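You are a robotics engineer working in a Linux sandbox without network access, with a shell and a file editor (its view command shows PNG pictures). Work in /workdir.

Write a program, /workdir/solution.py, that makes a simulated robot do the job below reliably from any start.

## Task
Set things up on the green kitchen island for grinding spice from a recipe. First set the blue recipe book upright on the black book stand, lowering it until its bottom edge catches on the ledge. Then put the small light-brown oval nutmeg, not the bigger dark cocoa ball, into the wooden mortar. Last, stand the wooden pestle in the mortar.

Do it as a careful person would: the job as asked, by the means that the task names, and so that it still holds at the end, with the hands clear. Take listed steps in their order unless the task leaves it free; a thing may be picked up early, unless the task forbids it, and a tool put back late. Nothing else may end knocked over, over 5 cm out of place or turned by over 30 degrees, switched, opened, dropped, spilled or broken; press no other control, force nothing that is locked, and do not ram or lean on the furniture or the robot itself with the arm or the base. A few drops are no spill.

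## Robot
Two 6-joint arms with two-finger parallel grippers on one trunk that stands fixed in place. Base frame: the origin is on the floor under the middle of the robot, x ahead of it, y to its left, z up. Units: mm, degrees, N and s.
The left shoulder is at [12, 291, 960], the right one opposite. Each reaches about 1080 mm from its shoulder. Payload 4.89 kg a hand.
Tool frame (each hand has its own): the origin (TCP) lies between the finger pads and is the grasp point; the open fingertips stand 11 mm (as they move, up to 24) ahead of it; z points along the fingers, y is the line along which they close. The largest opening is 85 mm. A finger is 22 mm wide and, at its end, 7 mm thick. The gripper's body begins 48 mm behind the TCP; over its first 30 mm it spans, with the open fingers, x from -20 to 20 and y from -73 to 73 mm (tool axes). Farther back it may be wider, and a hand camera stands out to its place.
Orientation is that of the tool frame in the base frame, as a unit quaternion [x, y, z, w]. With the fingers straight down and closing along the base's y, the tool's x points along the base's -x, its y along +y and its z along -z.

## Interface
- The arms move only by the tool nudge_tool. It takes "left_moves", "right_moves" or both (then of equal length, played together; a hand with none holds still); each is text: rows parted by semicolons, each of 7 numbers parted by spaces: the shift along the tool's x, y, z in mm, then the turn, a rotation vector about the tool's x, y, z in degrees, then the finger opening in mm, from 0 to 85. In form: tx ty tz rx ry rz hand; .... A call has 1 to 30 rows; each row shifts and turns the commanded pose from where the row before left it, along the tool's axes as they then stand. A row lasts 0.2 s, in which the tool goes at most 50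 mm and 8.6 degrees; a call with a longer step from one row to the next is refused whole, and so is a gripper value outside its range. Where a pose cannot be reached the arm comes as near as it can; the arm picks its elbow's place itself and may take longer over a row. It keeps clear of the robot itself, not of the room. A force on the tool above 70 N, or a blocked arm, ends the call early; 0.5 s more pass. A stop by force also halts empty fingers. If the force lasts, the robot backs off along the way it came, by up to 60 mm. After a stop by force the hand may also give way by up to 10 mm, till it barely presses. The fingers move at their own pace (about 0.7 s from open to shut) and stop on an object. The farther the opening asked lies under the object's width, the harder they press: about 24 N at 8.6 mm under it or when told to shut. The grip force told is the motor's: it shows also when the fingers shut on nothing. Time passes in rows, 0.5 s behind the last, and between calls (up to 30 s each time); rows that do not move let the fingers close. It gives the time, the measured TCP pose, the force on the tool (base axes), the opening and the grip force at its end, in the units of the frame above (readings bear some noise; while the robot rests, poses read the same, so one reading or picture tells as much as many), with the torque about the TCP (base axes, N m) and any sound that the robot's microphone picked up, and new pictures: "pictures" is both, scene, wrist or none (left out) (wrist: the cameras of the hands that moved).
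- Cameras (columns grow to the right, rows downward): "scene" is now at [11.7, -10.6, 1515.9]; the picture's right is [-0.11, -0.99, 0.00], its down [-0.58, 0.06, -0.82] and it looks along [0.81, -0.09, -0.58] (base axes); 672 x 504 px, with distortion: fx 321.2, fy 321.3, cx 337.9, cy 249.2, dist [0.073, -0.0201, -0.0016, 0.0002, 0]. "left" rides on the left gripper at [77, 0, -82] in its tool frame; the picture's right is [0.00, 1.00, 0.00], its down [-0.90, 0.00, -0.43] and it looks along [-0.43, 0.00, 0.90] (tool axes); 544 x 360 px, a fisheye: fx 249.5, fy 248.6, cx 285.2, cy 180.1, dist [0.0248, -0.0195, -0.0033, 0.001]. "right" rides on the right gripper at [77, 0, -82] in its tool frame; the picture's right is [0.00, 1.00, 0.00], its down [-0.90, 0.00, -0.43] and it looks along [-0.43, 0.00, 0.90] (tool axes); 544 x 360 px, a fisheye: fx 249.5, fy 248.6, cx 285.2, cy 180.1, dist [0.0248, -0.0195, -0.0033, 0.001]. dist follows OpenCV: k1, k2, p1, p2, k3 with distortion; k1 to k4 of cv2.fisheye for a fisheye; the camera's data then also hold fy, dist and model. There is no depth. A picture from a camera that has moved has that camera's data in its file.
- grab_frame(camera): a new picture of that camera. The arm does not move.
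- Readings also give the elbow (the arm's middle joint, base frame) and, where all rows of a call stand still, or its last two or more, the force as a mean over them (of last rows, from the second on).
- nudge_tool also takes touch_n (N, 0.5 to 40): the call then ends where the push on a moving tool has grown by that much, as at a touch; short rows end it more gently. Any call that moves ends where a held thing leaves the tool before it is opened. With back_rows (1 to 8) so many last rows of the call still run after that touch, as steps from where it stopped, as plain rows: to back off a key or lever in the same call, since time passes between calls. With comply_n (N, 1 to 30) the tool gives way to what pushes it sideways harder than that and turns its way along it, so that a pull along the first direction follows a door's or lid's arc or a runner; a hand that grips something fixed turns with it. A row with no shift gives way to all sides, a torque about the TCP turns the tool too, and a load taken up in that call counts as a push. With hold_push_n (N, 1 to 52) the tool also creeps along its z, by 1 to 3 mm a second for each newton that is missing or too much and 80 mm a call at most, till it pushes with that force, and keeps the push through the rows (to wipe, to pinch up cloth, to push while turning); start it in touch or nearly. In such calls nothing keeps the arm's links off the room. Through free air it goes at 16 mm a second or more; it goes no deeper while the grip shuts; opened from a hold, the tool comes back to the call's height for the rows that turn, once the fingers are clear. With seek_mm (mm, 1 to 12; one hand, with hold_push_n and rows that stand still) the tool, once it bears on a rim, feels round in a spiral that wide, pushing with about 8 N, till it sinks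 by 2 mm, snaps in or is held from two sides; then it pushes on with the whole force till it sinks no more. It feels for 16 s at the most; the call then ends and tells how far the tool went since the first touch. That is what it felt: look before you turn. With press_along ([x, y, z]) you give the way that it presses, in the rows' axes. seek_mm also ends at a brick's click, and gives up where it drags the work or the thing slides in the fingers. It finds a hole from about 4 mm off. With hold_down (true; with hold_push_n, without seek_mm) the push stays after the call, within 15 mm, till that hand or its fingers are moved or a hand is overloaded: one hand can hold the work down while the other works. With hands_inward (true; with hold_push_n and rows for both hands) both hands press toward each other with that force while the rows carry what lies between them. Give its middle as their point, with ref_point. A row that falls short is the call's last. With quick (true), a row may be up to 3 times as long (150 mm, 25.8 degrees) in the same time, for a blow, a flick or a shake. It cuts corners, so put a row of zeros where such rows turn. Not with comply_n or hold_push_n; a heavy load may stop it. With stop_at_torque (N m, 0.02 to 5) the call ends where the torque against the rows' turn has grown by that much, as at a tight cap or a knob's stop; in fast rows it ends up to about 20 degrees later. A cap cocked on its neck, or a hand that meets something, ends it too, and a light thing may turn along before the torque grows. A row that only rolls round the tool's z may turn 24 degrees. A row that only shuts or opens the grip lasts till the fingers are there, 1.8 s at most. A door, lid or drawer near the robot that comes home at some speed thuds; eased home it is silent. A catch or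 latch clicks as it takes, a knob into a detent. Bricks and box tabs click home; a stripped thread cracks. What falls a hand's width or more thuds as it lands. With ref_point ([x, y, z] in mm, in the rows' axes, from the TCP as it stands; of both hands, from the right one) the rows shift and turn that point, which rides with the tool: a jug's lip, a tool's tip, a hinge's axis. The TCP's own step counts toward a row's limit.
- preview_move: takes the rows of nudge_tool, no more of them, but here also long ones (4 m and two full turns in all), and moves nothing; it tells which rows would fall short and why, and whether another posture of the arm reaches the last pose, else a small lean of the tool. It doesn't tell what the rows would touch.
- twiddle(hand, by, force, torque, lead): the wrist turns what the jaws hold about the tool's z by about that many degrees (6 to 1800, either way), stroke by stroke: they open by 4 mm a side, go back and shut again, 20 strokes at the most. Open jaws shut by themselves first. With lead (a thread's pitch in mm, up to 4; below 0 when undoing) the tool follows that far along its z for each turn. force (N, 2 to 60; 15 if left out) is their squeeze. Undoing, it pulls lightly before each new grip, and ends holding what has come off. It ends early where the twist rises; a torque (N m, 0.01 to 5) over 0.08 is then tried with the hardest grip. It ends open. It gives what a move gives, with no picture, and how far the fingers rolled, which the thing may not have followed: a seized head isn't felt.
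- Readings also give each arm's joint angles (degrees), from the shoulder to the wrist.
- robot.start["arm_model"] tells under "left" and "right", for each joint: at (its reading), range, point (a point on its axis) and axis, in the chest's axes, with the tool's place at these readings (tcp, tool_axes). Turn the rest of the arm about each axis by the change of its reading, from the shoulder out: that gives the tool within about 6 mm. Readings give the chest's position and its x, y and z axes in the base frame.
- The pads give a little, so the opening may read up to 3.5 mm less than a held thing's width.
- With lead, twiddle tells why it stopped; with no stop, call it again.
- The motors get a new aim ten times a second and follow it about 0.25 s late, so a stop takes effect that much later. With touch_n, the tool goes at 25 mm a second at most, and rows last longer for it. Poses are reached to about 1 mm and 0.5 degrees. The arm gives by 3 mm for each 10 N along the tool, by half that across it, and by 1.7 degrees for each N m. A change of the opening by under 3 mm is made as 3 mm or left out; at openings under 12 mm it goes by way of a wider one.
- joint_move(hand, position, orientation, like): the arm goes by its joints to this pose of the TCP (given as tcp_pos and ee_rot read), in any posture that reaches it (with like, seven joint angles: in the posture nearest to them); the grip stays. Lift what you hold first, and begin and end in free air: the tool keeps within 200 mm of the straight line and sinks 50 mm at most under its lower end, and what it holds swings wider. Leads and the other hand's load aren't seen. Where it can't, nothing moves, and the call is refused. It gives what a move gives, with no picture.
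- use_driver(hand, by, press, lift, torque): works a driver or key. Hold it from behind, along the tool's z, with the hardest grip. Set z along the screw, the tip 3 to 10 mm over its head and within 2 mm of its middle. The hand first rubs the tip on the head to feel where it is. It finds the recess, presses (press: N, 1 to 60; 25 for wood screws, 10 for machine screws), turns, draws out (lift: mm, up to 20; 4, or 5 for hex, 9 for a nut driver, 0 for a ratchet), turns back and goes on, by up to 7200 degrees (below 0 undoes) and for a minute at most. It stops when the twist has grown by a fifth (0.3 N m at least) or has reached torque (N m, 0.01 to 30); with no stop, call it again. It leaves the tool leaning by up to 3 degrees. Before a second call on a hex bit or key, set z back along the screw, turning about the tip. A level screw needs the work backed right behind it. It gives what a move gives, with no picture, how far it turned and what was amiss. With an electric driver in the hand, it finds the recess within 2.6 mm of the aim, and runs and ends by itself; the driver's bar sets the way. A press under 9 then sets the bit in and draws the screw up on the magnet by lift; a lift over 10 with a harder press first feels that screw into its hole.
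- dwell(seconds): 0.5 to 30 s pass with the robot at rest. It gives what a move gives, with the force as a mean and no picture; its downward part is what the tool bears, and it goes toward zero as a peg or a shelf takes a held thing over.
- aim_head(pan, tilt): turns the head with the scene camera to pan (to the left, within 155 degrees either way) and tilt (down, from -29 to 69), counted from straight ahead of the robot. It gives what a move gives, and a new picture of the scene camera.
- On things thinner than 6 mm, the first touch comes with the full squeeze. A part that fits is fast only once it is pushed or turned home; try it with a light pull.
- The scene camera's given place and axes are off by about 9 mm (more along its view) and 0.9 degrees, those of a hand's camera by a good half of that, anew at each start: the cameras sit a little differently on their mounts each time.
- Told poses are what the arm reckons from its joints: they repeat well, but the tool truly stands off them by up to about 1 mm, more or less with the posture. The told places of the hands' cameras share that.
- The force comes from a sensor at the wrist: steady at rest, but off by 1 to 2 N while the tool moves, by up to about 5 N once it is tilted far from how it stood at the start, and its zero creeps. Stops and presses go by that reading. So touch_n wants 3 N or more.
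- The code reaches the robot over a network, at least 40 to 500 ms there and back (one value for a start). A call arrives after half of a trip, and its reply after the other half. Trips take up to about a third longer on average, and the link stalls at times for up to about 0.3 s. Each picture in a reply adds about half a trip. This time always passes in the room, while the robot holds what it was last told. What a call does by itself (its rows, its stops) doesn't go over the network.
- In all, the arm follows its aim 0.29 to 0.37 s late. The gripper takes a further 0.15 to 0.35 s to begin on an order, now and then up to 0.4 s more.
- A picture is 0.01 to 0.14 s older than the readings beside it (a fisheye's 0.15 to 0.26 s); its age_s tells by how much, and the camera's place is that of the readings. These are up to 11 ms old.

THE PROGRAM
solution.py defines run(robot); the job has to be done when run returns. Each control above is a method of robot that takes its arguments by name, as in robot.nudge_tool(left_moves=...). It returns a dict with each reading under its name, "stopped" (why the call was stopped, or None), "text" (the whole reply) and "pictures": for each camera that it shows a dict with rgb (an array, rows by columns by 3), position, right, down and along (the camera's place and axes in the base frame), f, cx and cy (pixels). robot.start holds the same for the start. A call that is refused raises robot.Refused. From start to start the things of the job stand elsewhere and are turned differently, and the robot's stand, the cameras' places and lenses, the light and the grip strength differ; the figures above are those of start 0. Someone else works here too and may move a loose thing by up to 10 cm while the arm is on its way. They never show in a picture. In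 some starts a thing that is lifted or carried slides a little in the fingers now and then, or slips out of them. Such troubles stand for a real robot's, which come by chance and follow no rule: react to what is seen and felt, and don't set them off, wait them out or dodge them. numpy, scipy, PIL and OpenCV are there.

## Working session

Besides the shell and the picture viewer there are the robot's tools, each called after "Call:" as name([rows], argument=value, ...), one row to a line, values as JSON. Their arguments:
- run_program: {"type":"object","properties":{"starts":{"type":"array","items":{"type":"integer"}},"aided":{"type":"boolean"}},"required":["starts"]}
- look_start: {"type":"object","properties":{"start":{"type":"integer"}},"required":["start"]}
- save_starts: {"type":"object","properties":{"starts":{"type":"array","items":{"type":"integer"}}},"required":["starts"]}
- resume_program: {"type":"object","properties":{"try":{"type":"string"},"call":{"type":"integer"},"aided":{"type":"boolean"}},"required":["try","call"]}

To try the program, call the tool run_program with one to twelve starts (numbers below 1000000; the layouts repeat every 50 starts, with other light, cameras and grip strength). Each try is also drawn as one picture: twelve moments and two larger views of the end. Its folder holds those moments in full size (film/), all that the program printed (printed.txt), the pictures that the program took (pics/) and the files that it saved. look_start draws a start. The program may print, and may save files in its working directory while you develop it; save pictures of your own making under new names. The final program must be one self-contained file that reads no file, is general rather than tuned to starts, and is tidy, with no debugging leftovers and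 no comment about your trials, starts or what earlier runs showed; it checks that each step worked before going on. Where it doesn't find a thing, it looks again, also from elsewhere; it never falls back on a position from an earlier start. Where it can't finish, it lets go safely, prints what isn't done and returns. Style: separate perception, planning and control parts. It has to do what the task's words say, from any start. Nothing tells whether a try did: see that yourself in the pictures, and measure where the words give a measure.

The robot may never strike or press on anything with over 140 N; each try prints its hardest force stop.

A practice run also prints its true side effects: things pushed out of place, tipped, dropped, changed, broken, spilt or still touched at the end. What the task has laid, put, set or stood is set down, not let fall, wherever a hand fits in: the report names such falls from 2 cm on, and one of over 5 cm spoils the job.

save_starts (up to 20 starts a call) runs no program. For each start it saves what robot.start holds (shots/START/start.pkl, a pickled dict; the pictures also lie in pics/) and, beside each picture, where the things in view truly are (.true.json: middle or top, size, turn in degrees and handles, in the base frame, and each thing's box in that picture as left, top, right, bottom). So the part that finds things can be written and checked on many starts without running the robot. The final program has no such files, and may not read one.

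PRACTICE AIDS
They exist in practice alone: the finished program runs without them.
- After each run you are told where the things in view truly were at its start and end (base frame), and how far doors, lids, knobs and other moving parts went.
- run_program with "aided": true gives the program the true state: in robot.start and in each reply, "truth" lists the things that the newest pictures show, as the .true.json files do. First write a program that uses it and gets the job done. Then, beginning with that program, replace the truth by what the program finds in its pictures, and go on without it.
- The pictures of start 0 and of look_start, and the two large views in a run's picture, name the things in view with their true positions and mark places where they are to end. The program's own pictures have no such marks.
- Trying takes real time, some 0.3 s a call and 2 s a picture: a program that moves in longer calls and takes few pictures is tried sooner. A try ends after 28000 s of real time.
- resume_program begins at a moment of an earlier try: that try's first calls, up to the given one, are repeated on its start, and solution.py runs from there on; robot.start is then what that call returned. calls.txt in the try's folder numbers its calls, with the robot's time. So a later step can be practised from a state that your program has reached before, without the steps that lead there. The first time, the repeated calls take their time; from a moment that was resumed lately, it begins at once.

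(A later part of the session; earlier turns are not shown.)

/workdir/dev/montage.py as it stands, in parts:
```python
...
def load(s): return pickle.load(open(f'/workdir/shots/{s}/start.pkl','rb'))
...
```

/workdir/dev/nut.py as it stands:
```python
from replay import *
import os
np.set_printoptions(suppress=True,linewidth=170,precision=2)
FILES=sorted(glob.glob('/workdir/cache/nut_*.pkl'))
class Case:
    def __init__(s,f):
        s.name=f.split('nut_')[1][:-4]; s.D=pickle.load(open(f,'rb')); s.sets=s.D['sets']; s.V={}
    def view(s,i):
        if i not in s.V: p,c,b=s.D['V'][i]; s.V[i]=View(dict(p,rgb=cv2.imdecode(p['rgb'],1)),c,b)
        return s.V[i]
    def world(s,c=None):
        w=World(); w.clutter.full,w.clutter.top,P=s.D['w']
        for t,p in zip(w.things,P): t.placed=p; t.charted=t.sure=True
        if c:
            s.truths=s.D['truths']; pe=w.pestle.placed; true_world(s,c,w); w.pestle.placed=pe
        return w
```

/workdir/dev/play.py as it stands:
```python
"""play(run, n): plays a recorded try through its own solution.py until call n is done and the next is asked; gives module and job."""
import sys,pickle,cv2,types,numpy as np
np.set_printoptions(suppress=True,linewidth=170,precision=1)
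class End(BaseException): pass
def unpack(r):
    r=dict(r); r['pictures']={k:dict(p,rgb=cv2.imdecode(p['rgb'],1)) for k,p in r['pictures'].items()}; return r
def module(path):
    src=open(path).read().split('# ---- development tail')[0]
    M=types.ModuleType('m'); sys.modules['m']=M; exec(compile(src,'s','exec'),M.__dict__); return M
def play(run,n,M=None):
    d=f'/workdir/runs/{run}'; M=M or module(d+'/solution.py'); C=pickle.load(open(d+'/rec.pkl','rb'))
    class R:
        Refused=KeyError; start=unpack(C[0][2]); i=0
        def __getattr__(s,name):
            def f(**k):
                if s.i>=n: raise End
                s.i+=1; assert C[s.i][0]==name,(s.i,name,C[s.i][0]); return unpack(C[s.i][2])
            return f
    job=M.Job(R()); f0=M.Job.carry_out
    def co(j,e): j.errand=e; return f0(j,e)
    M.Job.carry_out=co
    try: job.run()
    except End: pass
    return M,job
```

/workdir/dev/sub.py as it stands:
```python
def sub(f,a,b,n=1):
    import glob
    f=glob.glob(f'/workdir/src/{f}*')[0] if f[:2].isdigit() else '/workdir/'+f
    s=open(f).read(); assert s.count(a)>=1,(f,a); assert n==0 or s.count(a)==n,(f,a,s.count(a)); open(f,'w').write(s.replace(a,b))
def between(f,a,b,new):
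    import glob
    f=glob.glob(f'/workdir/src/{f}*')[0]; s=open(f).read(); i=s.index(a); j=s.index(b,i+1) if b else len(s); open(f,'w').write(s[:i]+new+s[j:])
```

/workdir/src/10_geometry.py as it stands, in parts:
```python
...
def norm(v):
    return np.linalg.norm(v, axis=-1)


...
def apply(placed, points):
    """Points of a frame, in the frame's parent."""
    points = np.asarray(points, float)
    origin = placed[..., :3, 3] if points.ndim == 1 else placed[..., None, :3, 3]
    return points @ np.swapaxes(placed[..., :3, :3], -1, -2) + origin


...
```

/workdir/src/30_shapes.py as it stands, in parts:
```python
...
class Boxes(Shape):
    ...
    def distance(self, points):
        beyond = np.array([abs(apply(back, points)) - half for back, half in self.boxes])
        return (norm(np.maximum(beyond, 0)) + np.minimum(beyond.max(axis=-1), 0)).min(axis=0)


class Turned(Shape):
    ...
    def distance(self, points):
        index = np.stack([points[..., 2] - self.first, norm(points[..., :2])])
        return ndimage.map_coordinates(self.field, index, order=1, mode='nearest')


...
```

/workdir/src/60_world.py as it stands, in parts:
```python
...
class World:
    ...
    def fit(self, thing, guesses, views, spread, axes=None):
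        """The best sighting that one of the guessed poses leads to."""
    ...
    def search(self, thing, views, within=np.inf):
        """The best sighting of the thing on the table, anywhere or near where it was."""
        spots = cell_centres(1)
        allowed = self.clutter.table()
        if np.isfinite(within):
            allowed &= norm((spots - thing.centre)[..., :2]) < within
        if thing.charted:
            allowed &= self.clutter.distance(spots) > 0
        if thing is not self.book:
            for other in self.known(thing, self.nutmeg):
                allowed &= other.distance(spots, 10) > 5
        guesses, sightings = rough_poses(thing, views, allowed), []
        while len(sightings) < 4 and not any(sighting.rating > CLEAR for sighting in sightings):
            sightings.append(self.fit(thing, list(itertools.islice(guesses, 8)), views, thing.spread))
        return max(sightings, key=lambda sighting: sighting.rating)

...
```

View /workdir/view/a.png

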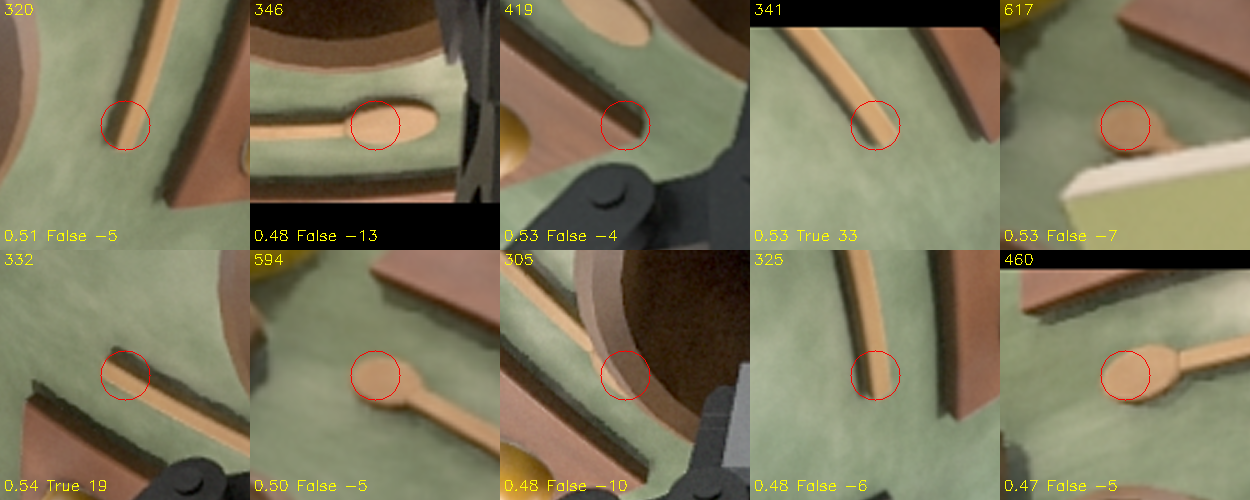

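```bash
cd /workdir/dev; python - <<'EOF'
from sub import *
sub('60','''            sightings.append(self.fit(thing, list(itertools.islice(guesses, 8)), views, thing.spread))
''','''            sighting = self.fit(thing, list(itertools.islice(guesses, 8)), views, thing.spread)
            if thing.charted and self.clutter.distance(apply(sighting.placed, [thing.shape.middle])) < 0:
                sighting.support = 0.0
            sightings.append(sighting)
''')
EOF
python t35.py "[None]"; cd ..; grep -l '!!' runs/01[4-8]_*/log.txt; grep -h '!!' runs/01[4-8]_*/log.txt | cut -c1-140; python - <<'EOF'
import glob,pickle,numpy as np
for d in sorted(glob.glob('/workdir/runs/01[4-8]_*/rec.pkl')):
    C=pickle.load(open(d,'rb')); last={}; out=[]; r={}
    for i,(n,kw,x) in enumerate(C):
        r.update(x)
        for t in x.get('truth') or []:
            o=last.get(t['name']); last[t['name']]=t
            if o and np.linalg.norm(np.subtract(o['centre'],t['centre']))>10 and abs(o['centre'][2]-t['centre'][2])<3 and (o['centre'][2]<965 or t['name'] not in('recipe book','pestle','nutmeg') or abs(o['centre'][2]-1048)<1.5): out.append((i,t['name'],o['centre'],t['centre']))
    if out: print(d,out)
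EOF
```

```text
None 
 table r [0.52 0.58 0.74 0.79 0.8 ] err [0.38 0.58 1.23 2.04 2.32] 
 mortar r [0.4  0.49 0.59 0.69 0.75] err [0.75 0.98 1.92 2.8  3.16] 
 seats r [0.43 0.48 0.6  0.7  0.75] err [0.56 1.05 2.23 3.38 4.52] 
 false [0.   0.   0.07 0.39 0.54] margin [-0.04  0.14  0.48  0.62  0.71]
runs/016_start14/log.txt
 48   137 !! book stand moved [823.0, -110.0, 1041.0] -155.0 -> [825.0, -113.0, 1041.0] -156.0
/workdir/runs/014_start0/rec.pkl [(16, 'lid', [760.0, 470.0, 1052.0], [840.0, 565.0, 1052.0]), (17, 'lid', [840.0, 565.0, 1052.0], [760.0, 470.0, 1052.0]), (17, 'lid', [760.0, 470.0, 1052.0], [840.0, 565.0, 1052.0]), (18, 'lid', [840.0, 565.0, 1052.0], [760.0, 470.0, 1052.0]), (18, 'lid', [760.0, 470.0, 1052.0], [840.0, 565.0, 1052.0]), (19, 'lid', [840.0, 565.0, 1052.0], [760.0, 470.0, 1052.0]), (19, 'lid', [760.0, 470.0, 1052.0], [840.0, 565.0, 1052.0]), (20, 'lid', [840.0, 565.0, 1052.0], [760.0, 470.0, 1052.0]), (20, 'lid', [760.0, 470.0, 1052.0], [840.0, 565.0, 1052.0]), (21, 'lid', [840.0, 565.0, 1052.0], [760.0, 470.0, 1052.0]), (21, 'lid', [760.0, 470.0, 1052.0], [840.0, 565.0, 1052.0]), (22, 'lid', [840.0, 565.0, 1052.0], [760.0, 470.0, 1052.0]), (22, 'orange half', [1060.0, 188.0, 973.0], [1060.0, 276.0, 973.0]), (22, 'orange half', [1060.0, 276.0, 973.0], [1060.0, 100.0, 973.0]), (22, 'lid', [760.0, 470.0, 1052.0], [840.0, 565.0, 1052.0]), (23, 'lid', [840.0, 565.0, 1052.0], [760.0, 470.0, 1052.0]), (23, 'orange half', [1060.0, 100.0, 973.0], [1060.0, 188.0, 973.0]), (23, 'orange half', [1060.0, 188.0, 973.0], [1060.0, 276.0, 973.0]), (23, 'orange half', [1060.0, 276.0, 973.0], [1060.0, 100.0, 973.0]), (23, 'lid', [760.0, 470.0, 1052.0], [840.0, 565.0, 1052.0]), (30, 'lid', [840.0, 565.0, 1052.0], [760.0, 470.0, 1052.0]), (30, 'lid', [760.0, 470.0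, 1052.0], [840.0, 565.0, 1052.0]), (30, 'orange half', [1060.0, 100.0, 973.0], [1060.0, 276.0, 973.0]), (30, 'orange half', [1060.0, 276.0, 973.0], [1060.0, 188.0, 973.0]), (31, 'lid', [840.0, 565.0, 1052.0], [760.0, 470.0, 1052.0]), (31, 'lid', [760.0, 470.0, 1052.0], [840.0, 565.0, 1052.0]), (31, 'orange half', [1060.0, 188.0, 973.0], [1060.0, 276.0, 973.0]), (31, 'orange half', [1060.0, 276.0, 973.0], [1060.0, 188.0, 973.0]), (31, 'orange half', [1060.0, 188.0, 973.0], [1060.0, 100.0, 973.0]), (32, 'lid', [840.0, 565.0, 1052.0], [760.0, 470.0, 1052.0]), (32, 'lid', [760.0, 470.0, 1052.0], [840.0, 565.0, 1052.0]), (32, 'orange half', [1060.0, 100.0, 973.0], [1060.0, 276.0, 973.0]), (32, 'orange half', [1060.0, 276.0, 973.0], [1060.0, 188.0, 973.0]), (32, 'orange half', [1060.0, 188.0, 973.0], [1060.0, 100.0, 973.0]), (33, 'lid', [840.0, 565.0, 1052.0], [760.0, 470.0, 1052.0]), (33, 'lid', [760.0, 470.0, 1052.0], [840.0, 565.0, 1052.0]), (33, 'orange half', [1060.0, 100.0, 973.0], [1060.0, 276.0, 973.0]), (33, 'orange half', [1060.0, 276.0, 973.0], [1060.0, 188.0, 973.0]), (33, 'orange half', [1060.0, 188.0, 973.0], [1060.0, 100.0, 973.0]), (34, 'lid', [840.0, 565.0, 1052.0], [760.0, 470.0, 1052.0]), (34, 'lid', [760.0, 470.0, 1052.0], [840.0, 565.0, 1052.0]), (34, 'orange half', [1060.0, 100.0, 973.0], [1060.0, 188.0, 973.0]), (35, 'lid', [840.0, 565.0, 1052.0], [760.0, 470.0, 1052.0]), (35, 'orange half', [1060.0, 188.0, 973.0], [1060.0, 276.0, 973.0]), (35, 'orange half', [1060.0, 276.0, 973.0], [1060.0, 100.0, 973.0]), (35, 'lid', [760.0, 470.0, 1052.0], [840.0, 565.0, 1052.0]), (36, 'lid', [840.0, 565.0, 1052.0], [760.0, 470.0, 1052.0]), (36, 'orange half', [1060.0, 100.0, 973.0], [1060.0, 188.0, 973.0]), (36, 'orange half', [1060.0, 188.0, 973.0], [1060.0, 276.0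, 973.0]), (36, 'orange half', [1060.0, 276.0, 973.0], [1060.0, 100.0, 973.0]), (36, 'lid', [760.0, 470.0, 1052.0], [840.0, 565.0, 1052.0]), (37, 'lid', [840.0, 565.0, 1052.0], [760.0, 470.0, 1052.0]), (37, 'orange half', [1060.0, 100.0, 973.0], [1060.0, 188.0, 973.0]), (37, 'orange half', [1060.0, 188.0, 973.0], [1060.0, 276.0, 973.0]), (37, 'orange half', [1060.0, 276.0, 973.0], [1060.0, 100.0, 973.0]), (37, 'lid', [760.0, 470.0, 1052.0], [840.0, 565.0, 1052.0]), (38, 'lid', [840.0, 565.0, 1052.0], [760.0, 470.0, 1052.0]), (38, 'orange half', [1060.0, 100.0, 973.0], [1060.0, 188.0, 973.0]), (38, 'orange half', [1060.0, 188.0, 973.0], [1060.0, 276.0, 973.0]), (38, 'orange half', [1060.0, 276.0, 973.0], [1060.0, 100.0, 973.0]), (38, 'lid', [760.0, 470.0, 1052.0], [840.0, 565.0, 1052.0]), (39, 'lid', [840.0, 565.0, 1052.0], [760.0, 470.0, 1052.0]), (39, 'orange half', [1060.0, 100.0, 973.0], [1060.0, 188.0, 973.0]), (39, 'orange half', [1060.0, 188.0, 973.0], [1060.0, 276.0, 973.0]), (39, 'orange half', [1060.0, 276.0, 973.0], [1060.0, 100.0, 973.0]), (39, 'lid', [760.0, 470.0, 1052.0], [840.0, 565.0, 1052.0]), (40, 'lid', [840.0, 565.0, 1052.0], [760.0, 470.0, 1052.0]), (40, 'lid', [760.0, 470.0, 1052.0], [840.0, 565.0, 1052.0]), (40, 'orange half', [1060.0, 100.0, 973.0], [1060.0, 276.0, 973.0]), (40, 'orange half', [1060.0, 276.0, 973.0], [1060.0, 188.0, 973.0]), (40, 'orange half', [1060.0, 188.0, 973.0], [1060.0, 100.0, 973.0]), (41, 'lid', [840.0, 565.0, 1052.0], [760.0, 470.0, 1052.0]), (41, 'lid', [760.0, 470.0, 1052.0], [840.0, 565.0, 1052.0]), (41, 'orange half', [1060.0, 100.0, 973.0], [1060.0, 276.0, 973.0]), (41, 'orange half', [1060.0, 276.0, 973.0], [1060.0, 188.0, 973.0]), (41, 'orange half', [1060.0, 188.0, 973.0], [1060.0, 100.0, 973.0]), (42, 'lid', [840.0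, 565.0, 1052.0], [760.0, 470.0, 1052.0]), (42, 'lid', [760.0, 470.0, 1052.0], [840.0, 565.0, 1052.0]), (42, 'orange half', [1060.0, 100.0, 973.0], [1060.0, 276.0, 973.0]), (42, 'orange half', [1060.0, 276.0, 973.0], [1060.0, 188.0, 973.0]), (42, 'orange half', [1060.0, 188.0, 973.0], [1060.0, 100.0, 973.0]), (43, 'lid', [840.0, 565.0, 1052.0], [760.0, 470.0, 1052.0]), (43, 'lid', [760.0, 470.0, 1052.0], [840.0, 565.0, 1052.0]), (43, 'orange half', [1060.0, 100.0, 973.0], [1060.0, 276.0, 973.0]), (43, 'orange half', [1060.0, 276.0, 973.0], [1060.0, 188.0, 973.0]), (43, 'orange half', [1060.0, 188.0, 973.0], [1060.0, 100.0, 973.0]), (44, 'lid', [840.0, 565.0, 1052.0], [760.0, 470.0, 1052.0]), (44, 'lid', [760.0, 470.0, 1052.0], [840.0, 565.0, 1052.0]), (44, 'orange half', [1060.0, 100.0, 973.0], [1060.0, 276.0, 973.0]), (44, 'orange half', [1060.0, 276.0, 973.0], [1060.0, 188.0, 973.0]), (44, 'orange half', [1060.0, 188.0, 973.0], [1060.0, 100.0, 973.0]), (45, 'lid', [840.0, 565.0, 1052.0], [760.0, 470.0, 1052.0]), (45, 'lid', [760.0, 470.0, 1052.0], [840.0, 565.0, 1052.0]), (45, 'orange half', [1060.0, 100.0, 973.0], [1060.0, 276.0, 973.0]), (45, 'orange half', [1060.0, 276.0, 973.0], [1060.0, 188.0, 973.0]), (45, 'orange half', [1060.0, 188.0, 973.0], [1060.0, 100.0, 973.0]), (46, 'lid', [840.0, 565.0, 1052.0], [760.0, 470.0, 1052.0]), (46, 'orange half', [1060.0, 100.0, 973.0], [1060.0, 188.0, 973.0]), (46, 'orange half', [1060.0, 188.0, 973.0], [1060.0, 276.0, 973.0]), (46, 'orange half', [1060.0, 276.0, 973.0], [1060.0, 100.0, 973.0]), (46, 'lid', [760.0, 470.0, 1052.0], [840.0, 565.0, 1052.0]), (47, 'lid', [840.0, 565.0, 1052.0], [760.0, 470.0, 1052.0]), (47, 'orange half', [1060.0, 100.0, 973.0], [1060.0, 188.0, 973.0]), (47, 'orange half', [1060.0, 188.0, 973.0],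 [1060.0, 276.0, 973.0]), (47, 'orange half', [1060.0, 276.0, 973.0], [1060.0, 100.0, 973.0]), (47, 'lid', [760.0, 470.0, 1052.0], [840.0, 565.0, 1052.0]), (48, 'lid', [840.0, 565.0, 1052.0], [760.0, 470.0, 1052.0]), (48, 'orange half', [1060.0, 100.0, 973.0], [1060.0, 188.0, 973.0]), (48, 'lid', [760.0, 470.0, 1052.0], [840.0, 565.0, 1052.0]), (48, 'orange half', [1060.0, 188.0, 973.0], [1060.0, 276.0, 973.0]), (48, 'orange half', [1060.0, 276.0, 973.0], [1060.0, 100.0, 973.0]), (49, 'lid', [840.0, 565.0, 1052.0], [760.0, 470.0, 1052.0]), (49, 'orange half', [1060.0, 100.0, 973.0], [1060.0, 188.0, 973.0]), (49, 'lid', [760.0, 470.0, 1052.0], [840.0, 565.0, 1052.0]), (49, 'orange half', [1060.0, 188.0, 973.0], [1060.0, 276.0, 973.0]), (49, 'orange half', [1060.0, 276.0, 973.0], [1060.0, 100.0, 973.0]), (50, 'lid', [840.0, 565.0, 1052.0], [760.0, 470.0, 1052.0]), (50, 'orange half', [1060.0, 100.0, 973.0], [1060.0, 188.0, 973.0]), (50, 'lid', [760.0, 470.0, 1052.0], [840.0, 565.0, 1052.0]), (50, 'orange half', [1060.0, 188.0, 973.0], [1060.0, 276.0, 973.0]), (50, 'orange half', [1060.0, 276.0, 973.0], [1060.0, 100.0, 973.0]), (51, 'lid', [840.0, 565.0, 1052.0], [760.0, 470.0, 1052.0]), (51, 'orange half', [1060.0, 100.0, 973.0], [1060.0, 188.0, 973.0]), (51, 'orange half', [1060.0, 188.0, 973.0], [1060.0, 276.0, 973.0]), (51, 'orange half', [1060.0, 276.0, 973.0], [1060.0, 100.0, 973.0]), (51, 'lid', [760.0, 470.0, 1052.0], [840.0, 565.0, 1052.0]), (52, 'lid', [840.0, 565.0, 1052.0], [760.0, 470.0, 1052.0]), (52, 'orange half', [1060.0, 100.0, 973.0], [1060.0, 188.0, 973.0]), (52, 'orange half', [1060.0, 188.0, 973.0], [1060.0, 276.0, 973.0]), (52, 'orange half', [1060.0, 276.0, 973.0], [1060.0, 100.0, 973.0]), (52, 'lid', [760.0, 470.0, 1052.0], [840.0, 565.0, 1052.0]),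 (53, 'lid', [840.0, 565.0, 1052.0], [760.0, 470.0, 1052.0]), (53, 'orange half', [1060.0, 100.0, 973.0], [1060.0, 188.0, 973.0]), (53, 'orange half', [1060.0, 188.0, 973.0], [1060.0, 276.0, 973.0]), (53, 'orange half', [1060.0, 276.0, 973.0], [1060.0, 100.0, 973.0]), (53, 'lid', [760.0, 470.0, 1052.0], [840.0, 565.0, 1052.0]), (54, 'lid', [840.0, 565.0, 1052.0], [760.0, 470.0, 1052.0]), (54, 'lid', [760.0, 470.0, 1052.0], [840.0, 565.0, 1052.0]), (54, 'orange half', [1060.0, 100.0, 973.0], [1060.0, 276.0, 973.0]), (54, 'orange half', [1060.0, 276.0, 973.0], [1060.0, 188.0, 973.0]), (55, 'lid', [840.0, 565.0, 1052.0], [760.0, 470.0, 1052.0]), (55, 'lid', [760.0, 470.0, 1052.0], [840.0, 565.0, 1052.0]), (55, 'orange half', [1060.0, 188.0, 973.0], [1060.0, 276.0, 973.0]), (55, 'orange half', [1060.0, 276.0, 973.0], [1060.0, 188.0, 973.0]), (56, 'lid', [840.0, 565.0, 1052.0], [760.0, 470.0, 1052.0]), (56, 'lid', [760.0, 470.0, 1052.0], [840.0, 565.0, 1052.0]), (56, 'orange half', [1060.0, 188.0, 973.0], [1060.0, 276.0, 973.0]), (56, 'orange half', [1060.0, 276.0, 973.0], [1060.0, 188.0, 973.0]), (57, 'lid', [840.0, 565.0, 1052.0], [760.0, 470.0, 1052.0]), (57, 'lid', [760.0, 470.0, 1052.0], [840.0, 565.0, 1052.0]), (57, 'orange half', [1060.0, 188.0, 973.0], [1060.0, 276.0, 973.0]), (57, 'orange half', [1060.0, 276.0, 973.0], [1060.0, 188.0, 973.0]), (58, 'lid', [840.0, 565.0, 1052.0], [760.0, 470.0, 1052.0]), (58, 'lid', [760.0, 470.0, 1052.0], [840.0, 565.0, 1052.0]), (58, 'orange half', [1060.0, 188.0, 973.0], [1060.0, 276.0, 973.0]), (58, 'orange half', [1060.0, 276.0, 973.0], [1060.0, 188.0, 973.0]), (59, 'lid', [840.0, 565.0, 1052.0], [760.0, 470.0, 1052.0]), (59, 'lid', [760.0, 470.0, 1052.0], [840.0, 565.0, 1052.0]), (59, 'orange half', [1060.0, 188.0, 973.0], [1060.0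, 276.0, 973.0]), (59, 'orange half', [1060.0, 276.0, 973.0], [1060.0, 188.0, 973.0]), (59, 'orange half', [1060.0, 188.0, 973.0], [1060.0, 100.0, 973.0]), (60, 'lid', [840.0, 565.0, 1052.0], [760.0, 470.0, 1052.0]), (60, 'orange half', [1060.0, 100.0, 973.0], [1060.0, 188.0, 973.0]), (60, 'orange half', [1060.0, 188.0, 973.0], [1060.0, 100.0, 973.0]), (60, 'orange half', [1060.0, 100.0, 973.0], [1060.0, 276.0, 973.0]), (60, 'lid', [760.0, 470.0, 1052.0], [840.0, 565.0, 1052.0]), (61, 'lid', [840.0, 565.0, 1052.0], [760.0, 470.0, 1052.0]), (61, 'orange half', [1060.0, 276.0, 973.0], [1060.0, 188.0, 973.0]), (61, 'orange half', [1060.0, 188.0, 973.0], [1060.0, 100.0, 973.0]), (61, 'orange half', [1060.0, 100.0, 973.0], [1060.0, 276.0, 973.0]), (61, 'lid', [760.0, 470.0, 1052.0], [840.0, 565.0, 1052.0]), (62, 'lid', [840.0, 565.0, 1052.0], [760.0, 470.0, 1052.0]), (62, 'orange half', [1060.0, 276.0, 973.0], [1060.0, 188.0, 973.0]), (62, 'orange half', [1060.0, 188.0, 973.0], [1060.0, 100.0, 973.0]), (62, 'orange half', [1060.0, 100.0, 973.0], [1060.0, 276.0, 973.0]), (62, 'lid', [760.0, 470.0, 1052.0], [840.0, 565.0, 1052.0]), (63, 'lid', [840.0, 565.0, 1052.0], [760.0, 470.0, 1052.0]), (63, 'orange half', [1060.0, 276.0, 973.0], [1060.0, 188.0, 973.0]), (63, 'orange half', [1060.0, 188.0, 973.0], [1060.0, 100.0, 973.0]), (63, 'orange half', [1060.0, 100.0, 973.0], [1060.0, 276.0, 973.0]), (63, 'lid', [760.0, 470.0, 1052.0], [840.0, 565.0, 1052.0]), (64, 'lid', [840.0, 565.0, 1052.0], [760.0, 470.0, 1052.0]), (64, 'orange half', [1060.0, 276.0, 973.0], [1060.0, 188.0, 973.0]), (64, 'orange half', [1060.0, 188.0, 973.0], [1060.0, 100.0, 973.0]), (64, 'orange half', [1060.0, 100.0, 973.0], [1060.0, 276.0, 973.0]), (64, 'lid', [760.0, 470.0, 1052.0], [840.0, 565.0, 1052.0]),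 (65, 'lid', [840.0, 565.0, 1052.0], [760.0, 470.0, 1052.0]), (65, 'orange half', [1060.0, 276.0, 973.0], [1060.0, 188.0, 973.0]), (65, 'orange half', [1060.0, 188.0, 973.0], [1060.0, 100.0, 973.0]), (65, 'orange half', [1060.0, 100.0, 973.0], [1060.0, 276.0, 973.0]), (65, 'lid', [760.0, 470.0, 1052.0], [840.0, 565.0, 1052.0]), (66, 'lid', [840.0, 565.0, 1052.0], [760.0, 470.0, 1052.0]), (66, 'orange half', [1060.0, 276.0, 973.0], [1060.0, 188.0, 973.0]), (66, 'orange half', [1060.0, 188.0, 973.0], [1060.0, 100.0, 973.0]), (66, 'orange half', [1060.0, 100.0, 973.0], [1060.0, 276.0, 973.0]), (66, 'lid', [760.0, 470.0, 1052.0], [840.0, 565.0, 1052.0]), (67, 'lid', [840.0, 565.0, 1052.0], [760.0, 470.0, 1052.0]), (67, 'lid', [760.0, 470.0, 1052.0], [840.0, 565.0, 1052.0]), (67, 'orange half', [1060.0, 276.0, 973.0], [1060.0, 188.0, 973.0]), (67, 'orange half', [1060.0, 188.0, 973.0], [1060.0, 100.0, 973.0]), (68, 'lid', [840.0, 565.0, 1052.0], [760.0, 470.0, 1052.0]), (68, 'lid', [760.0, 470.0, 1052.0], [840.0, 565.0, 1052.0]), (68, 'orange half', [1060.0, 100.0, 973.0], [1060.0, 276.0, 973.0]), (68, 'orange half', [1060.0, 276.0, 973.0], [1060.0, 188.0, 973.0]), (68, 'orange half', [1060.0, 188.0, 973.0], [1060.0, 100.0, 973.0]), (69, 'lid', [840.0, 565.0, 1052.0], [760.0, 470.0, 1052.0]), (69, 'lid', [760.0, 470.0, 1052.0], [840.0, 565.0, 1052.0]), (69, 'orange half', [1060.0, 100.0, 973.0], [1060.0, 276.0, 973.0]), (69, 'orange half', [1060.0, 276.0, 973.0], [1060.0, 188.0, 973.0]), (69, 'orange half', [1060.0, 188.0, 973.0], [1060.0, 100.0, 973.0]), (70, 'lid', [840.0, 565.0, 1052.0], [760.0, 470.0, 1052.0]), (70, 'lid', [760.0, 470.0, 1052.0], [840.0, 565.0, 1052.0]), (70, 'orange half', [1060.0, 100.0, 973.0], [1060.0, 276.0, 973.0]), (70, 'orange half', [1060.0, 276.0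, 973.0], [1060.0, 188.0, 973.0]), (70, 'orange half', [1060.0, 188.0, 973.0], [1060.0, 100.0, 973.0]), (71, 'lid', [840.0, 565.0, 1052.0], [760.0, 470.0, 1052.0]), (71, 'lid', [760.0, 470.0, 1052.0], [840.0, 565.0, 1052.0]), (71, 'orange half', [1060.0, 100.0, 973.0], [1060.0, 276.0, 973.0]), (71, 'orange half', [1060.0, 276.0, 973.0], [1060.0, 188.0, 973.0]), (71, 'orange half', [1060.0, 188.0, 973.0], [1060.0, 100.0, 973.0]), (72, 'lid', [840.0, 565.0, 1052.0], [760.0, 470.0, 1052.0]), (72, 'orange half', [1060.0, 100.0, 973.0], [1060.0, 188.0, 973.0]), (72, 'orange half', [1060.0, 188.0, 973.0], [1060.0, 276.0, 973.0]), (73, 'orange half', [1060.0, 276.0, 973.0], [1060.0, 100.0, 973.0]), (73, 'orange half', [1060.0, 100.0, 973.0], [1060.0, 188.0, 973.0]), (73, 'orange half', [1060.0, 188.0, 973.0], [1060.0, 276.0, 973.0]), (74, 'orange half', [1060.0, 276.0, 973.0], [1060.0, 100.0, 973.0]), (74, 'orange half', [1060.0, 100.0, 973.0], [1060.0, 188.0, 973.0]), (74, 'orange half', [1060.0, 188.0, 973.0], [1060.0, 276.0, 973.0]), (75, 'orange half', [1060.0, 276.0, 973.0], [1060.0, 100.0, 973.0]), (75, 'orange half', [1060.0, 100.0, 973.0], [1060.0, 188.0, 973.0]), (75, 'orange half', [1060.0, 188.0, 973.0], [1060.0, 276.0, 973.0]), (76, 'orange half', [1060.0, 276.0, 973.0], [1060.0, 188.0, 973.0]), (76, 'orange half', [1060.0, 188.0, 973.0], [1060.0, 276.0, 973.0]), (76, 'orange half', [1060.0, 276.0, 973.0], [1060.0, 100.0, 973.0]), (76, 'lid', [760.0, 470.0, 1052.0], [840.0, 565.0, 1052.0]), (77, 'lid', [840.0, 565.0, 1052.0], [760.0, 470.0, 1052.0]), (77, 'orange half', [1060.0, 100.0, 973.0], [1060.0, 188.0, 973.0]), (77, 'orange half', [1060.0, 188.0, 973.0], [1060.0, 276.0, 973.0]), (77, 'orange half', [1060.0, 276.0, 973.0], [1060.0, 100.0, 973.0]), (77, 'lid',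 [760.0, 470.0, 1052.0], [840.0, 565.0, 1052.0]), (78, 'lid', [840.0, 565.0, 1052.0], [760.0, 470.0, 1052.0]), (78, 'orange half', [1060.0, 100.0, 973.0], [1060.0, 188.0, 973.0]), (78, 'orange half', [1060.0, 188.0, 973.0], [1060.0, 276.0, 973.0]), (78, 'orange half', [1060.0, 276.0, 973.0], [1060.0, 100.0, 973.0]), (78, 'lid', [760.0, 470.0, 1052.0], [840.0, 565.0, 1052.0]), (79, 'lid', [840.0, 565.0, 1052.0], [760.0, 470.0, 1052.0]), (79, 'orange half', [1060.0, 100.0, 973.0], [1060.0, 188.0, 973.0]), (79, 'orange half', [1060.0, 188.0, 973.0], [1060.0, 276.0, 973.0]), (79, 'orange half', [1060.0, 276.0, 973.0], [1060.0, 100.0, 973.0]), (79, 'lid', [760.0, 470.0, 1052.0], [840.0, 565.0, 1052.0]), (80, 'lid', [840.0, 565.0, 1052.0], [760.0, 470.0, 1052.0]), (80, 'orange half', [1060.0, 100.0, 973.0], [1060.0, 188.0, 973.0]), (80, 'orange half', [1060.0, 188.0, 973.0], [1060.0, 276.0, 973.0]), (80, 'orange half', [1060.0, 276.0, 973.0], [1060.0, 100.0, 973.0]), (80, 'lid', [760.0, 470.0, 1052.0], [840.0, 565.0, 1052.0]), (81, 'lid', [840.0, 565.0, 1052.0], [760.0, 470.0, 1052.0]), (81, 'lid', [760.0, 470.0, 1052.0], [840.0, 565.0, 1052.0]), (81, 'orange half', [1060.0, 100.0, 973.0], [1060.0, 276.0, 973.0]), (81, 'orange half', [1060.0, 276.0, 973.0], [1060.0, 188.0, 973.0]), (82, 'lid', [840.0, 565.0, 1052.0], [760.0, 470.0, 1052.0]), (82, 'lid', [760.0, 470.0, 1052.0], [840.0, 565.0, 1052.0]), (82, 'orange half', [1060.0, 188.0, 973.0], [1060.0, 276.0, 973.0]), (82, 'orange half', [1060.0, 276.0, 973.0], [1060.0, 188.0, 973.0]), (83, 'lid', [840.0, 565.0, 1052.0], [760.0, 470.0, 1052.0]), (83, 'lid', [760.0, 470.0, 1052.0], [840.0, 565.0, 1052.0]), (83, 'orange half', [1060.0, 188.0, 973.0], [1060.0, 276.0, 973.0]), (83, 'orange half', [1060.0, 276.0, 973.0], [1060.0,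 188.0, 973.0]), (84, 'lid', [840.0, 565.0, 1052.0], [760.0, 470.0, 1052.0]), (84, 'lid', [760.0, 470.0, 1052.0], [840.0, 565.0, 1052.0]), (84, 'orange half', [1060.0, 188.0, 973.0], [1060.0, 276.0, 973.0]), (84, 'orange half', [1060.0, 276.0, 973.0], [1060.0, 188.0, 973.0]), (85, 'lid', [840.0, 565.0, 1052.0], [760.0, 470.0, 1052.0]), (85, 'lid', [760.0, 470.0, 1052.0], [840.0, 565.0, 1052.0]), (85, 'orange half', [1060.0, 188.0, 973.0], [1060.0, 276.0, 973.0]), (85, 'orange half', [1060.0, 276.0, 973.0], [1060.0, 188.0, 973.0]), (86, 'lid', [840.0, 565.0, 1052.0], [760.0, 470.0, 1052.0]), (86, 'lid', [760.0, 470.0, 1052.0], [840.0, 565.0, 1052.0]), (86, 'orange half', [1060.0, 188.0, 973.0], [1060.0, 276.0, 973.0]), (86, 'orange half', [1060.0, 276.0, 973.0], [1060.0, 188.0, 973.0]), (86, 'orange half', [1060.0, 188.0, 973.0], [1060.0, 100.0, 973.0]), (87, 'lid', [840.0, 565.0, 1052.0], [760.0, 470.0, 1052.0]), (87, 'lid', [760.0, 470.0, 1052.0], [840.0, 565.0, 1052.0]), (87, 'orange half', [1060.0, 100.0, 973.0], [1060.0, 276.0, 973.0]), (87, 'orange half', [1060.0, 276.0, 973.0], [1060.0, 188.0, 973.0]), (87, 'orange half', [1060.0, 188.0, 973.0], [1060.0, 100.0, 973.0]), (88, 'lid', [840.0, 565.0, 1052.0], [760.0, 470.0, 1052.0]), (88, 'orange half', [1060.0, 100.0, 973.0], [1060.0, 276.0, 973.0]), (88, 'lid', [760.0, 470.0, 1052.0], [840.0, 565.0, 1052.0]), (88, 'orange half', [1060.0, 276.0, 973.0], [1060.0, 188.0, 973.0]), (88, 'orange half', [1060.0, 188.0, 973.0], [1060.0, 100.0, 973.0]), (89, 'lid', [840.0, 565.0, 1052.0], [760.0, 470.0, 1052.0]), (89, 'orange half', [1060.0, 100.0, 973.0], [1060.0, 276.0, 973.0]), (89, 'lid', [760.0, 470.0, 1052.0], [840.0, 565.0, 1052.0]), (89, 'orange half', [1060.0, 276.0, 973.0], [1060.0, 188.0, 973.0]), (89, 'orange half',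 [1060.0, 188.0, 973.0], [1060.0, 100.0, 973.0]), (90, 'lid', [840.0, 565.0, 1052.0], [760.0, 470.0, 1052.0]), (90, 'lid', [760.0, 470.0, 1052.0], [840.0, 565.0, 1052.0]), (90, 'orange half', [1060.0, 100.0, 973.0], [1060.0, 276.0, 973.0]), (90, 'orange half', [1060.0, 276.0, 973.0], [1060.0, 188.0, 973.0]), (91, 'lid', [840.0, 565.0, 1052.0], [760.0, 470.0, 1052.0]), (91, 'lid', [760.0, 470.0, 1052.0], [840.0, 565.0, 1052.0]), (91, 'orange half', [1060.0, 188.0, 973.0], [1060.0, 276.0, 973.0]), (91, 'orange half', [1060.0, 276.0, 973.0], [1060.0, 188.0, 973.0])]
< truncated lines 9-51 >
...half', [1060.0, 326.0, 973.0], [1060.0, 150.0, 973.0]), (70, 'lid', [760.0, 520.0, 1052.0], [840.0, 615.0, 1052.0]), (71, 'lid', [840.0, 615.0, 1052.0], [760.0, 520.0, 1052.0]), (71, 'orange half', [1060.0, 150.0, 973.0], [1060.0, 238.0, 973.0]), (71, 'orange half', [1060.0, 238.0, 973.0], [1060.0, 326.0, 973.0]), (71, 'orange half', [1060.0, 326.0, 973.0], [1060.0, 150.0, 973.0]), (71, 'lid', [760.0, 520.0, 1052.0], [840.0, 615.0, 1052.0]), (72, 'lid', [840.0, 615.0, 1052.0], [760.0, 520.0, 1052.0]), (72, 'orange half', [1060.0, 150.0, 973.0], [1060.0, 238.0, 973.0]), (72, 'orange half', [1060.0, 238.0, 973.0], [1060.0, 326.0, 973.0]), (72, 'orange half', [1060.0, 326.0, 973.0], [1060.0, 150.0, 973.0]), (72, 'lid', [760.0, 520.0, 1052.0], [840.0, 615.0, 1052.0]), (73, 'lid', [840.0, 615.0, 1052.0], [760.0, 520.0, 1052.0]), (73, 'orange half', [1060.0, 150.0, 973.0], [1060.0, 238.0, 973.0]), (73, 'orange half', [1060.0, 238.0, 973.0], [1060.0, 150.0, 973.0]), (73, 'orange half', [1060.0, 150.0, 973.0], [1060.0, 326.0, 973.0]), (73, 'lid', [760.0, 520.0, 1052.0], [840.0, 615.0, 1052.0]), (74, 'lid', [840.0, 615.0, 1052.0], [760.0, 520.0, 1052.0]), (74, 'orange half', [1060.0, 326.0, 973.0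], [1060.0, 238.0, 973.0]), (74, 'orange half', [1060.0, 238.0, 973.0], [1060.0, 150.0, 973.0]), (74, 'orange half', [1060.0, 150.0, 973.0], [1060.0, 326.0, 973.0]), (74, 'lid', [760.0, 520.0, 1052.0], [840.0, 615.0, 1052.0]), (75, 'lid', [840.0, 615.0, 1052.0], [760.0, 520.0, 1052.0]), (75, 'orange half', [1060.0, 326.0, 973.0], [1060.0, 238.0, 973.0]), (75, 'orange half', [1060.0, 238.0, 973.0], [1060.0, 150.0, 973.0]), (75, 'orange half', [1060.0, 150.0, 973.0], [1060.0, 326.0, 973.0]), (75, 'lid', [760.0, 520.0, 1052.0], [840.0, 615.0, 1052.0]), (76, 'lid', [840.0, 615.0, 1052.0], [760.0, 520.0, 1052.0]), (76, 'orange half', [1060.0, 326.0, 973.0], [1060.0, 238.0, 973.0]), (76, 'orange half', [1060.0, 238.0, 973.0], [1060.0, 150.0, 973.0]), (76, 'orange half', [1060.0, 150.0, 973.0], [1060.0, 326.0, 973.0]), (76, 'lid', [760.0, 520.0, 1052.0], [840.0, 615.0, 1052.0]), (77, 'lid', [840.0, 615.0, 1052.0], [760.0, 520.0, 1052.0]), (77, 'lid', [760.0, 520.0, 1052.0], [840.0, 615.0, 1052.0]), (77, 'orange half', [1060.0, 326.0, 973.0], [1060.0, 238.0, 973.0]), (77, 'orange half', [1060.0, 238.0, 973.0], [1060.0, 150.0, 973.0]), (78, 'lid', [840.0, 615.0, 1052.0], [760.0, 520.0, 1052.0]), (78, 'lid', [760.0, 520.0, 1052.0], [840.0, 615.0, 1052.0]), (78, 'orange half', [1060.0, 150.0, 973.0], [1060.0, 326.0, 973.0]), (78, 'orange half', [1060.0, 326.0, 973.0], [1060.0, 238.0, 973.0]), (78, 'orange half', [1060.0, 238.0, 973.0], [1060.0, 150.0, 973.0]), (79, 'lid', [840.0, 615.0, 1052.0], [760.0, 520.0, 1052.0]), (79, 'lid', [760.0, 520.0, 1052.0], [840.0, 615.0, 1052.0]), (79, 'orange half', [1060.0, 150.0, 973.0], [1060.0, 326.0, 973.0]), (79, 'orange half', [1060.0, 326.0, 973.0], [1060.0, 238.0, 973.0]), (79, 'orange half', [1060.0, 238.0, 973.0], [1060.0, 150.0, 973.0]),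 (80, 'lid', [840.0, 615.0, 1052.0], [760.0, 520.0, 1052.0]), (80, 'lid', [760.0, 520.0, 1052.0], [840.0, 615.0, 1052.0]), (80, 'orange half', [1060.0, 150.0, 973.0], [1060.0, 326.0, 973.0]), (80, 'orange half', [1060.0, 326.0, 973.0], [1060.0, 238.0, 973.0]), (80, 'orange half', [1060.0, 238.0, 973.0], [1060.0, 150.0, 973.0]), (81, 'lid', [840.0, 615.0, 1052.0], [760.0, 520.0, 1052.0]), (81, 'lid', [760.0, 520.0, 1052.0], [840.0, 615.0, 1052.0]), (81, 'orange half', [1060.0, 150.0, 973.0], [1060.0, 326.0, 973.0]), (81, 'orange half', [1060.0, 326.0, 973.0], [1060.0, 238.0, 973.0]), (81, 'orange half', [1060.0, 238.0, 973.0], [1060.0, 150.0, 973.0]), (82, 'lid', [840.0, 615.0, 1052.0], [760.0, 520.0, 1052.0]), (82, 'lid', [760.0, 520.0, 1052.0], [840.0, 615.0, 1052.0]), (82, 'orange half', [1060.0, 150.0, 973.0], [1060.0, 326.0, 973.0]), (82, 'orange half', [1060.0, 326.0, 973.0], [1060.0, 238.0, 973.0]), (82, 'orange half', [1060.0, 238.0, 973.0], [1060.0, 150.0, 973.0]), (83, 'lid', [840.0, 615.0, 1052.0], [760.0, 520.0, 1052.0]), (83, 'lid', [760.0, 520.0, 1052.0], [840.0, 615.0, 1052.0]), (83, 'orange half', [1060.0, 150.0, 973.0], [1060.0, 326.0, 973.0]), (83, 'orange half', [1060.0, 326.0, 973.0], [1060.0, 238.0, 973.0]), (83, 'orange half', [1060.0, 238.0, 973.0], [1060.0, 150.0, 973.0]), (84, 'lid', [840.0, 615.0, 1052.0], [760.0, 520.0, 1052.0]), (84, 'lid', [760.0, 520.0, 1052.0], [840.0, 615.0, 1052.0]), (84, 'orange half', [1060.0, 150.0, 973.0], [1060.0, 326.0, 973.0]), (84, 'orange half', [1060.0, 326.0, 973.0], [1060.0, 238.0, 973.0]), (84, 'orange half', [1060.0, 238.0, 973.0], [1060.0, 150.0, 973.0]), (85, 'lid', [840.0, 615.0, 1052.0], [760.0, 520.0, 1052.0]), (85, 'lid', [760.0, 520.0, 1052.0], [840.0, 615.0, 1052.0]), (85, 'orange half', [1060.0, 150.0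, 973.0], [1060.0, 326.0, 973.0]), (85, 'orange half', [1060.0, 326.0, 973.0], [1060.0, 238.0, 973.0]), (86, 'lid', [840.0, 615.0, 1052.0], [760.0, 520.0, 1052.0]), (86, 'lid', [760.0, 520.0, 1052.0], [840.0, 615.0, 1052.0]), (86, 'orange half', [1060.0, 238.0, 973.0], [1060.0, 326.0, 973.0]), (86, 'orange half', [1060.0, 326.0, 973.0], [1060.0, 238.0, 973.0]), (86, 'orange half', [1060.0, 238.0, 973.0], [1060.0, 150.0, 973.0]), (87, 'lid', [840.0, 615.0, 1052.0], [760.0, 520.0, 1052.0]), (87, 'lid', [760.0, 520.0, 1052.0], [840.0, 615.0, 1052.0]), (87, 'orange half', [1060.0, 150.0, 973.0], [1060.0, 326.0, 973.0]), (87, 'orange half', [1060.0, 326.0, 973.0], [1060.0, 238.0, 973.0]), (87, 'orange half', [1060.0, 238.0, 973.0], [1060.0, 150.0, 973.0]), (88, 'lid', [840.0, 615.0, 1052.0], [760.0, 520.0, 1052.0]), (88, 'lid', [760.0, 520.0, 1052.0], [840.0, 615.0, 1052.0]), (88, 'orange half', [1060.0, 150.0, 973.0], [1060.0, 326.0, 973.0]), (88, 'orange half', [1060.0, 326.0, 973.0], [1060.0, 238.0, 973.0]), (88, 'orange half', [1060.0, 238.0, 973.0], [1060.0, 150.0, 973.0]), (89, 'lid', [840.0, 615.0, 1052.0], [760.0, 520.0, 1052.0]), (89, 'lid', [760.0, 520.0, 1052.0], [840.0, 615.0, 1052.0]), (89, 'orange half', [1060.0, 150.0, 973.0], [1060.0, 238.0, 973.0]), (90, 'lid', [840.0, 615.0, 1052.0], [760.0, 520.0, 1052.0]), (90, 'lid', [760.0, 520.0, 1052.0], [840.0, 615.0, 1052.0]), (90, 'orange half', [1060.0, 238.0, 973.0], [1060.0, 150.0, 973.0]), (90, 'orange half', [1060.0, 150.0, 973.0], [1060.0, 326.0, 973.0]), (91, 'lid', [840.0, 615.0, 1052.0], [760.0, 520.0, 1052.0]), (91, 'orange half', [1060.0, 326.0, 973.0], [1060.0, 238.0, 973.0]), (91, 'lid', [760.0, 520.0, 1052.0], [840.0, 615.0, 1052.0]), (91, 'orange half', [1060.0, 238.0, 973.0], [1060.0, 150.0, 973.0]),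 (91, 'orange half', [1060.0, 150.0, 973.0], [1060.0, 326.0, 973.0]), (92, 'lid', [840.0, 615.0, 1052.0], [760.0, 520.0, 1052.0]), (92, 'orange half', [1060.0, 326.0, 973.0], [1060.0, 238.0, 973.0]), (92, 'lid', [760.0, 520.0, 1052.0], [840.0, 615.0, 1052.0]), (92, 'orange half', [1060.0, 238.0, 973.0], [1060.0, 150.0, 973.0]), (92, 'orange half', [1060.0, 150.0, 973.0], [1060.0, 326.0, 973.0]), (93, 'lid', [840.0, 615.0, 1052.0], [760.0, 520.0, 1052.0]), (93, 'orange half', [1060.0, 326.0, 973.0], [1060.0, 238.0, 973.0]), (93, 'orange half', [1060.0, 238.0, 973.0], [1060.0, 150.0, 973.0]), (93, 'orange half', [1060.0, 150.0, 973.0], [1060.0, 326.0, 973.0]), (93, 'lid', [760.0, 520.0, 1052.0], [840.0, 615.0, 1052.0]), (94, 'lid', [840.0, 615.0, 1052.0], [760.0, 520.0, 1052.0]), (94, 'orange half', [1060.0, 326.0, 973.0], [1060.0, 238.0, 973.0]), (94, 'orange half', [1060.0, 238.0, 973.0], [1060.0, 150.0, 973.0]), (94, 'orange half', [1060.0, 150.0, 973.0], [1060.0, 326.0, 973.0]), (94, 'lid', [760.0, 520.0, 1052.0], [840.0, 615.0, 1052.0]), (95, 'lid', [840.0, 615.0, 1052.0], [760.0, 520.0, 1052.0]), (95, 'orange half', [1060.0, 326.0, 973.0], [1060.0, 238.0, 973.0]), (95, 'orange half', [1060.0, 238.0, 973.0], [1060.0, 150.0, 973.0]), (95, 'orange half', [1060.0, 150.0, 973.0], [1060.0, 326.0, 973.0]), (95, 'lid', [760.0, 520.0, 1052.0], [840.0, 615.0, 1052.0]), (96, 'lid', [840.0, 615.0, 1052.0], [760.0, 520.0, 1052.0]), (96, 'orange half', [1060.0, 326.0, 973.0], [1060.0, 238.0, 973.0]), (96, 'orange half', [1060.0, 238.0, 973.0], [1060.0, 150.0, 973.0]), (96, 'orange half', [1060.0, 150.0, 973.0], [1060.0, 326.0, 973.0]), (96, 'lid', [760.0, 520.0, 1052.0], [840.0, 615.0, 1052.0]), (97, 'lid', [840.0, 615.0, 1052.0], [760.0, 520.0, 1052.0]), (97, 'orange half', [1060.0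, 326.0, 973.0], [1060.0, 238.0, 973.0]), (97, 'orange half', [1060.0, 238.0, 973.0], [1060.0, 150.0, 973.0]), (97, 'orange half', [1060.0, 150.0, 973.0], [1060.0, 326.0, 973.0]), (97, 'lid', [760.0, 520.0, 1052.0], [840.0, 615.0, 1052.0]), (98, 'lid', [840.0, 615.0, 1052.0], [760.0, 520.0, 1052.0]), (98, 'lid', [760.0, 520.0, 1052.0], [840.0, 615.0, 1052.0]), (98, 'orange half', [1060.0, 326.0, 973.0], [1060.0, 238.0, 973.0]), (99, 'lid', [840.0, 615.0, 1052.0], [760.0, 520.0, 1052.0]), (99, 'lid', [760.0, 520.0, 1052.0], [840.0, 615.0, 1052.0]), (99, 'orange half', [1060.0, 238.0, 973.0], [1060.0, 326.0, 973.0]), (99, 'orange half', [1060.0, 326.0, 973.0], [1060.0, 238.0, 973.0]), (100, 'lid', [840.0, 615.0, 1052.0], [760.0, 520.0, 1052.0]), (100, 'lid', [760.0, 520.0, 1052.0], [840.0, 615.0, 1052.0]), (100, 'orange half', [1060.0, 238.0, 973.0], [1060.0, 326.0, 973.0]), (100, 'orange half', [1060.0, 326.0, 973.0], [1060.0, 238.0, 973.0]), (101, 'lid', [840.0, 615.0, 1052.0], [760.0, 520.0, 1052.0]), (101, 'lid', [760.0, 520.0, 1052.0], [840.0, 615.0, 1052.0]), (101, 'orange half', [1060.0, 238.0, 973.0], [1060.0, 326.0, 973.0]), (101, 'orange half', [1060.0, 326.0, 973.0], [1060.0, 238.0, 973.0])]
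```

```bash
cd /workdir; python - <<'EOF' | cut -c1-250 | head -20
import glob,pickle,numpy as np
for d in sorted(glob.glob('/workdir/runs/01[0-8]_*/rec.pkl')):
    C=pickle.load(open(d,'rb')); last={}; out=[]
    for i,(n,kw,x) in enumerate(C):
        for t in x.get('truth') or []:
            if t['name'] not in ('recipe book','pestle','nutmeg','book stand','wooden mortar','soup pot'): continue
            o=last.get(t['name']); last[t['name']]=t
            if o and np.linalg.norm(np.subtract(o['centre'],t['centre']))>10 and abs(o['centre'][2]-t['centre'][2])<3 and (o['centre'][2]<965 or t['name'] not in('recipe book','pestle','nutmeg') or abs(o['centre'][2]-1048)<1.5): out.append((i,t['name'],o['centre'],t['centre']))
    if out: print(d[14:-8],out[:3])
EOF
ls runs | cut -c1-3 | uniq -c | tr '\n' ' '; ls runs/*_start2 -d
```

```text
016_start10 [(107, 'pestle', [759.0, 413.0, 961.0], [752.0, 421.0, 961.0])]
      1 003       5 004       2 005       1 006       4 007      12 008      12 009       2 010       1 011       1 012       1 013       3 014       6 015      12 016      12 017      12 018 runs/004_start2
runs/008_start2
runs/010_start2
runs/012_start2
runs/016_start2
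```

```bash
cd /workdir; for r in 004 008 010 012 016; do echo $r $(ls runs/${r}_start2); head -c 500 runs/${r}_start2/printed.txt; done; grep -h "book stand" runs/016_start2/log.txt | head -4 | cut -c1-150; python - <<'EOF'
import json,glob
for f in glob.glob('/workdir/shots/2/pics/*scene.true.json'):
    D=json.load(open(f)); D=D if isinstance(D,list) else D.get('things',D)
    print([(t['name'],t['centre'],t['yaw']) for t in D if 'stand' in t['name']])
EOF
```

```text
004 calls.txt film film.png pics printed.txt shots.pkl solution.py
skip cal
skip cal
008 calls.txt film film.png pics printed.txt shots.pkl solution.py world.pkl
t 40.1
010 calls.txt film film.png log.txt pics printed.txt rec.pkl solution.py
105 Trying again: no hand can take the pestle where it lies.
105 Trying again: no hand can take the pestle where it lies.
105 Trying again: no hand can take the pestle where it lies.
105 Trying again: no hand can take the pestle where it lies.
105 Trying again: no hand can take the pestle where it lies.
105 Trying again: no hand can take the pestle where it lies.
105 Trying again: no hand can take the pestle where it lies.
105 Trying again: no hand can take the pestle where it lies.
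105 Trying a012 calls.txt film film.png pics printed.txt solution.py
numpy/linalg/_linalg.py:2431: RuntimeWarning: invalid value encountered in det
  r = _umath_linalg.det(a, signature=signature)
Traceback (most recent call last):
  File "solution.py", line016 calls.txt film film.png log.txt pics printed.txt rec.pkl solution.py
t285 calls107 real649 cpu37
      book stand err[-1  1  0] true[ 696  -73 1041] yaw-49.0 tilt0
 39   114   locate book stand v2 True [0.59/164 s0.57/164] err[0 0 0] true[ 696  -73 1041] yaw-49.0 tilt0 up0
 42   120   locate book stand v2 True [0.57/141 s0.60/132] err[2 0 0] true[ 696  -73 1041] yaw-49.0 tilt0 up0
 46   128   locate book stand v2 True [0.61/130 s0.60/132] err[2 0 0] true[ 696  -73 1041] yaw-49.0 tilt0 up0
[('book stand', [696.0, -73.0, 1041.0], -49.0)]
```

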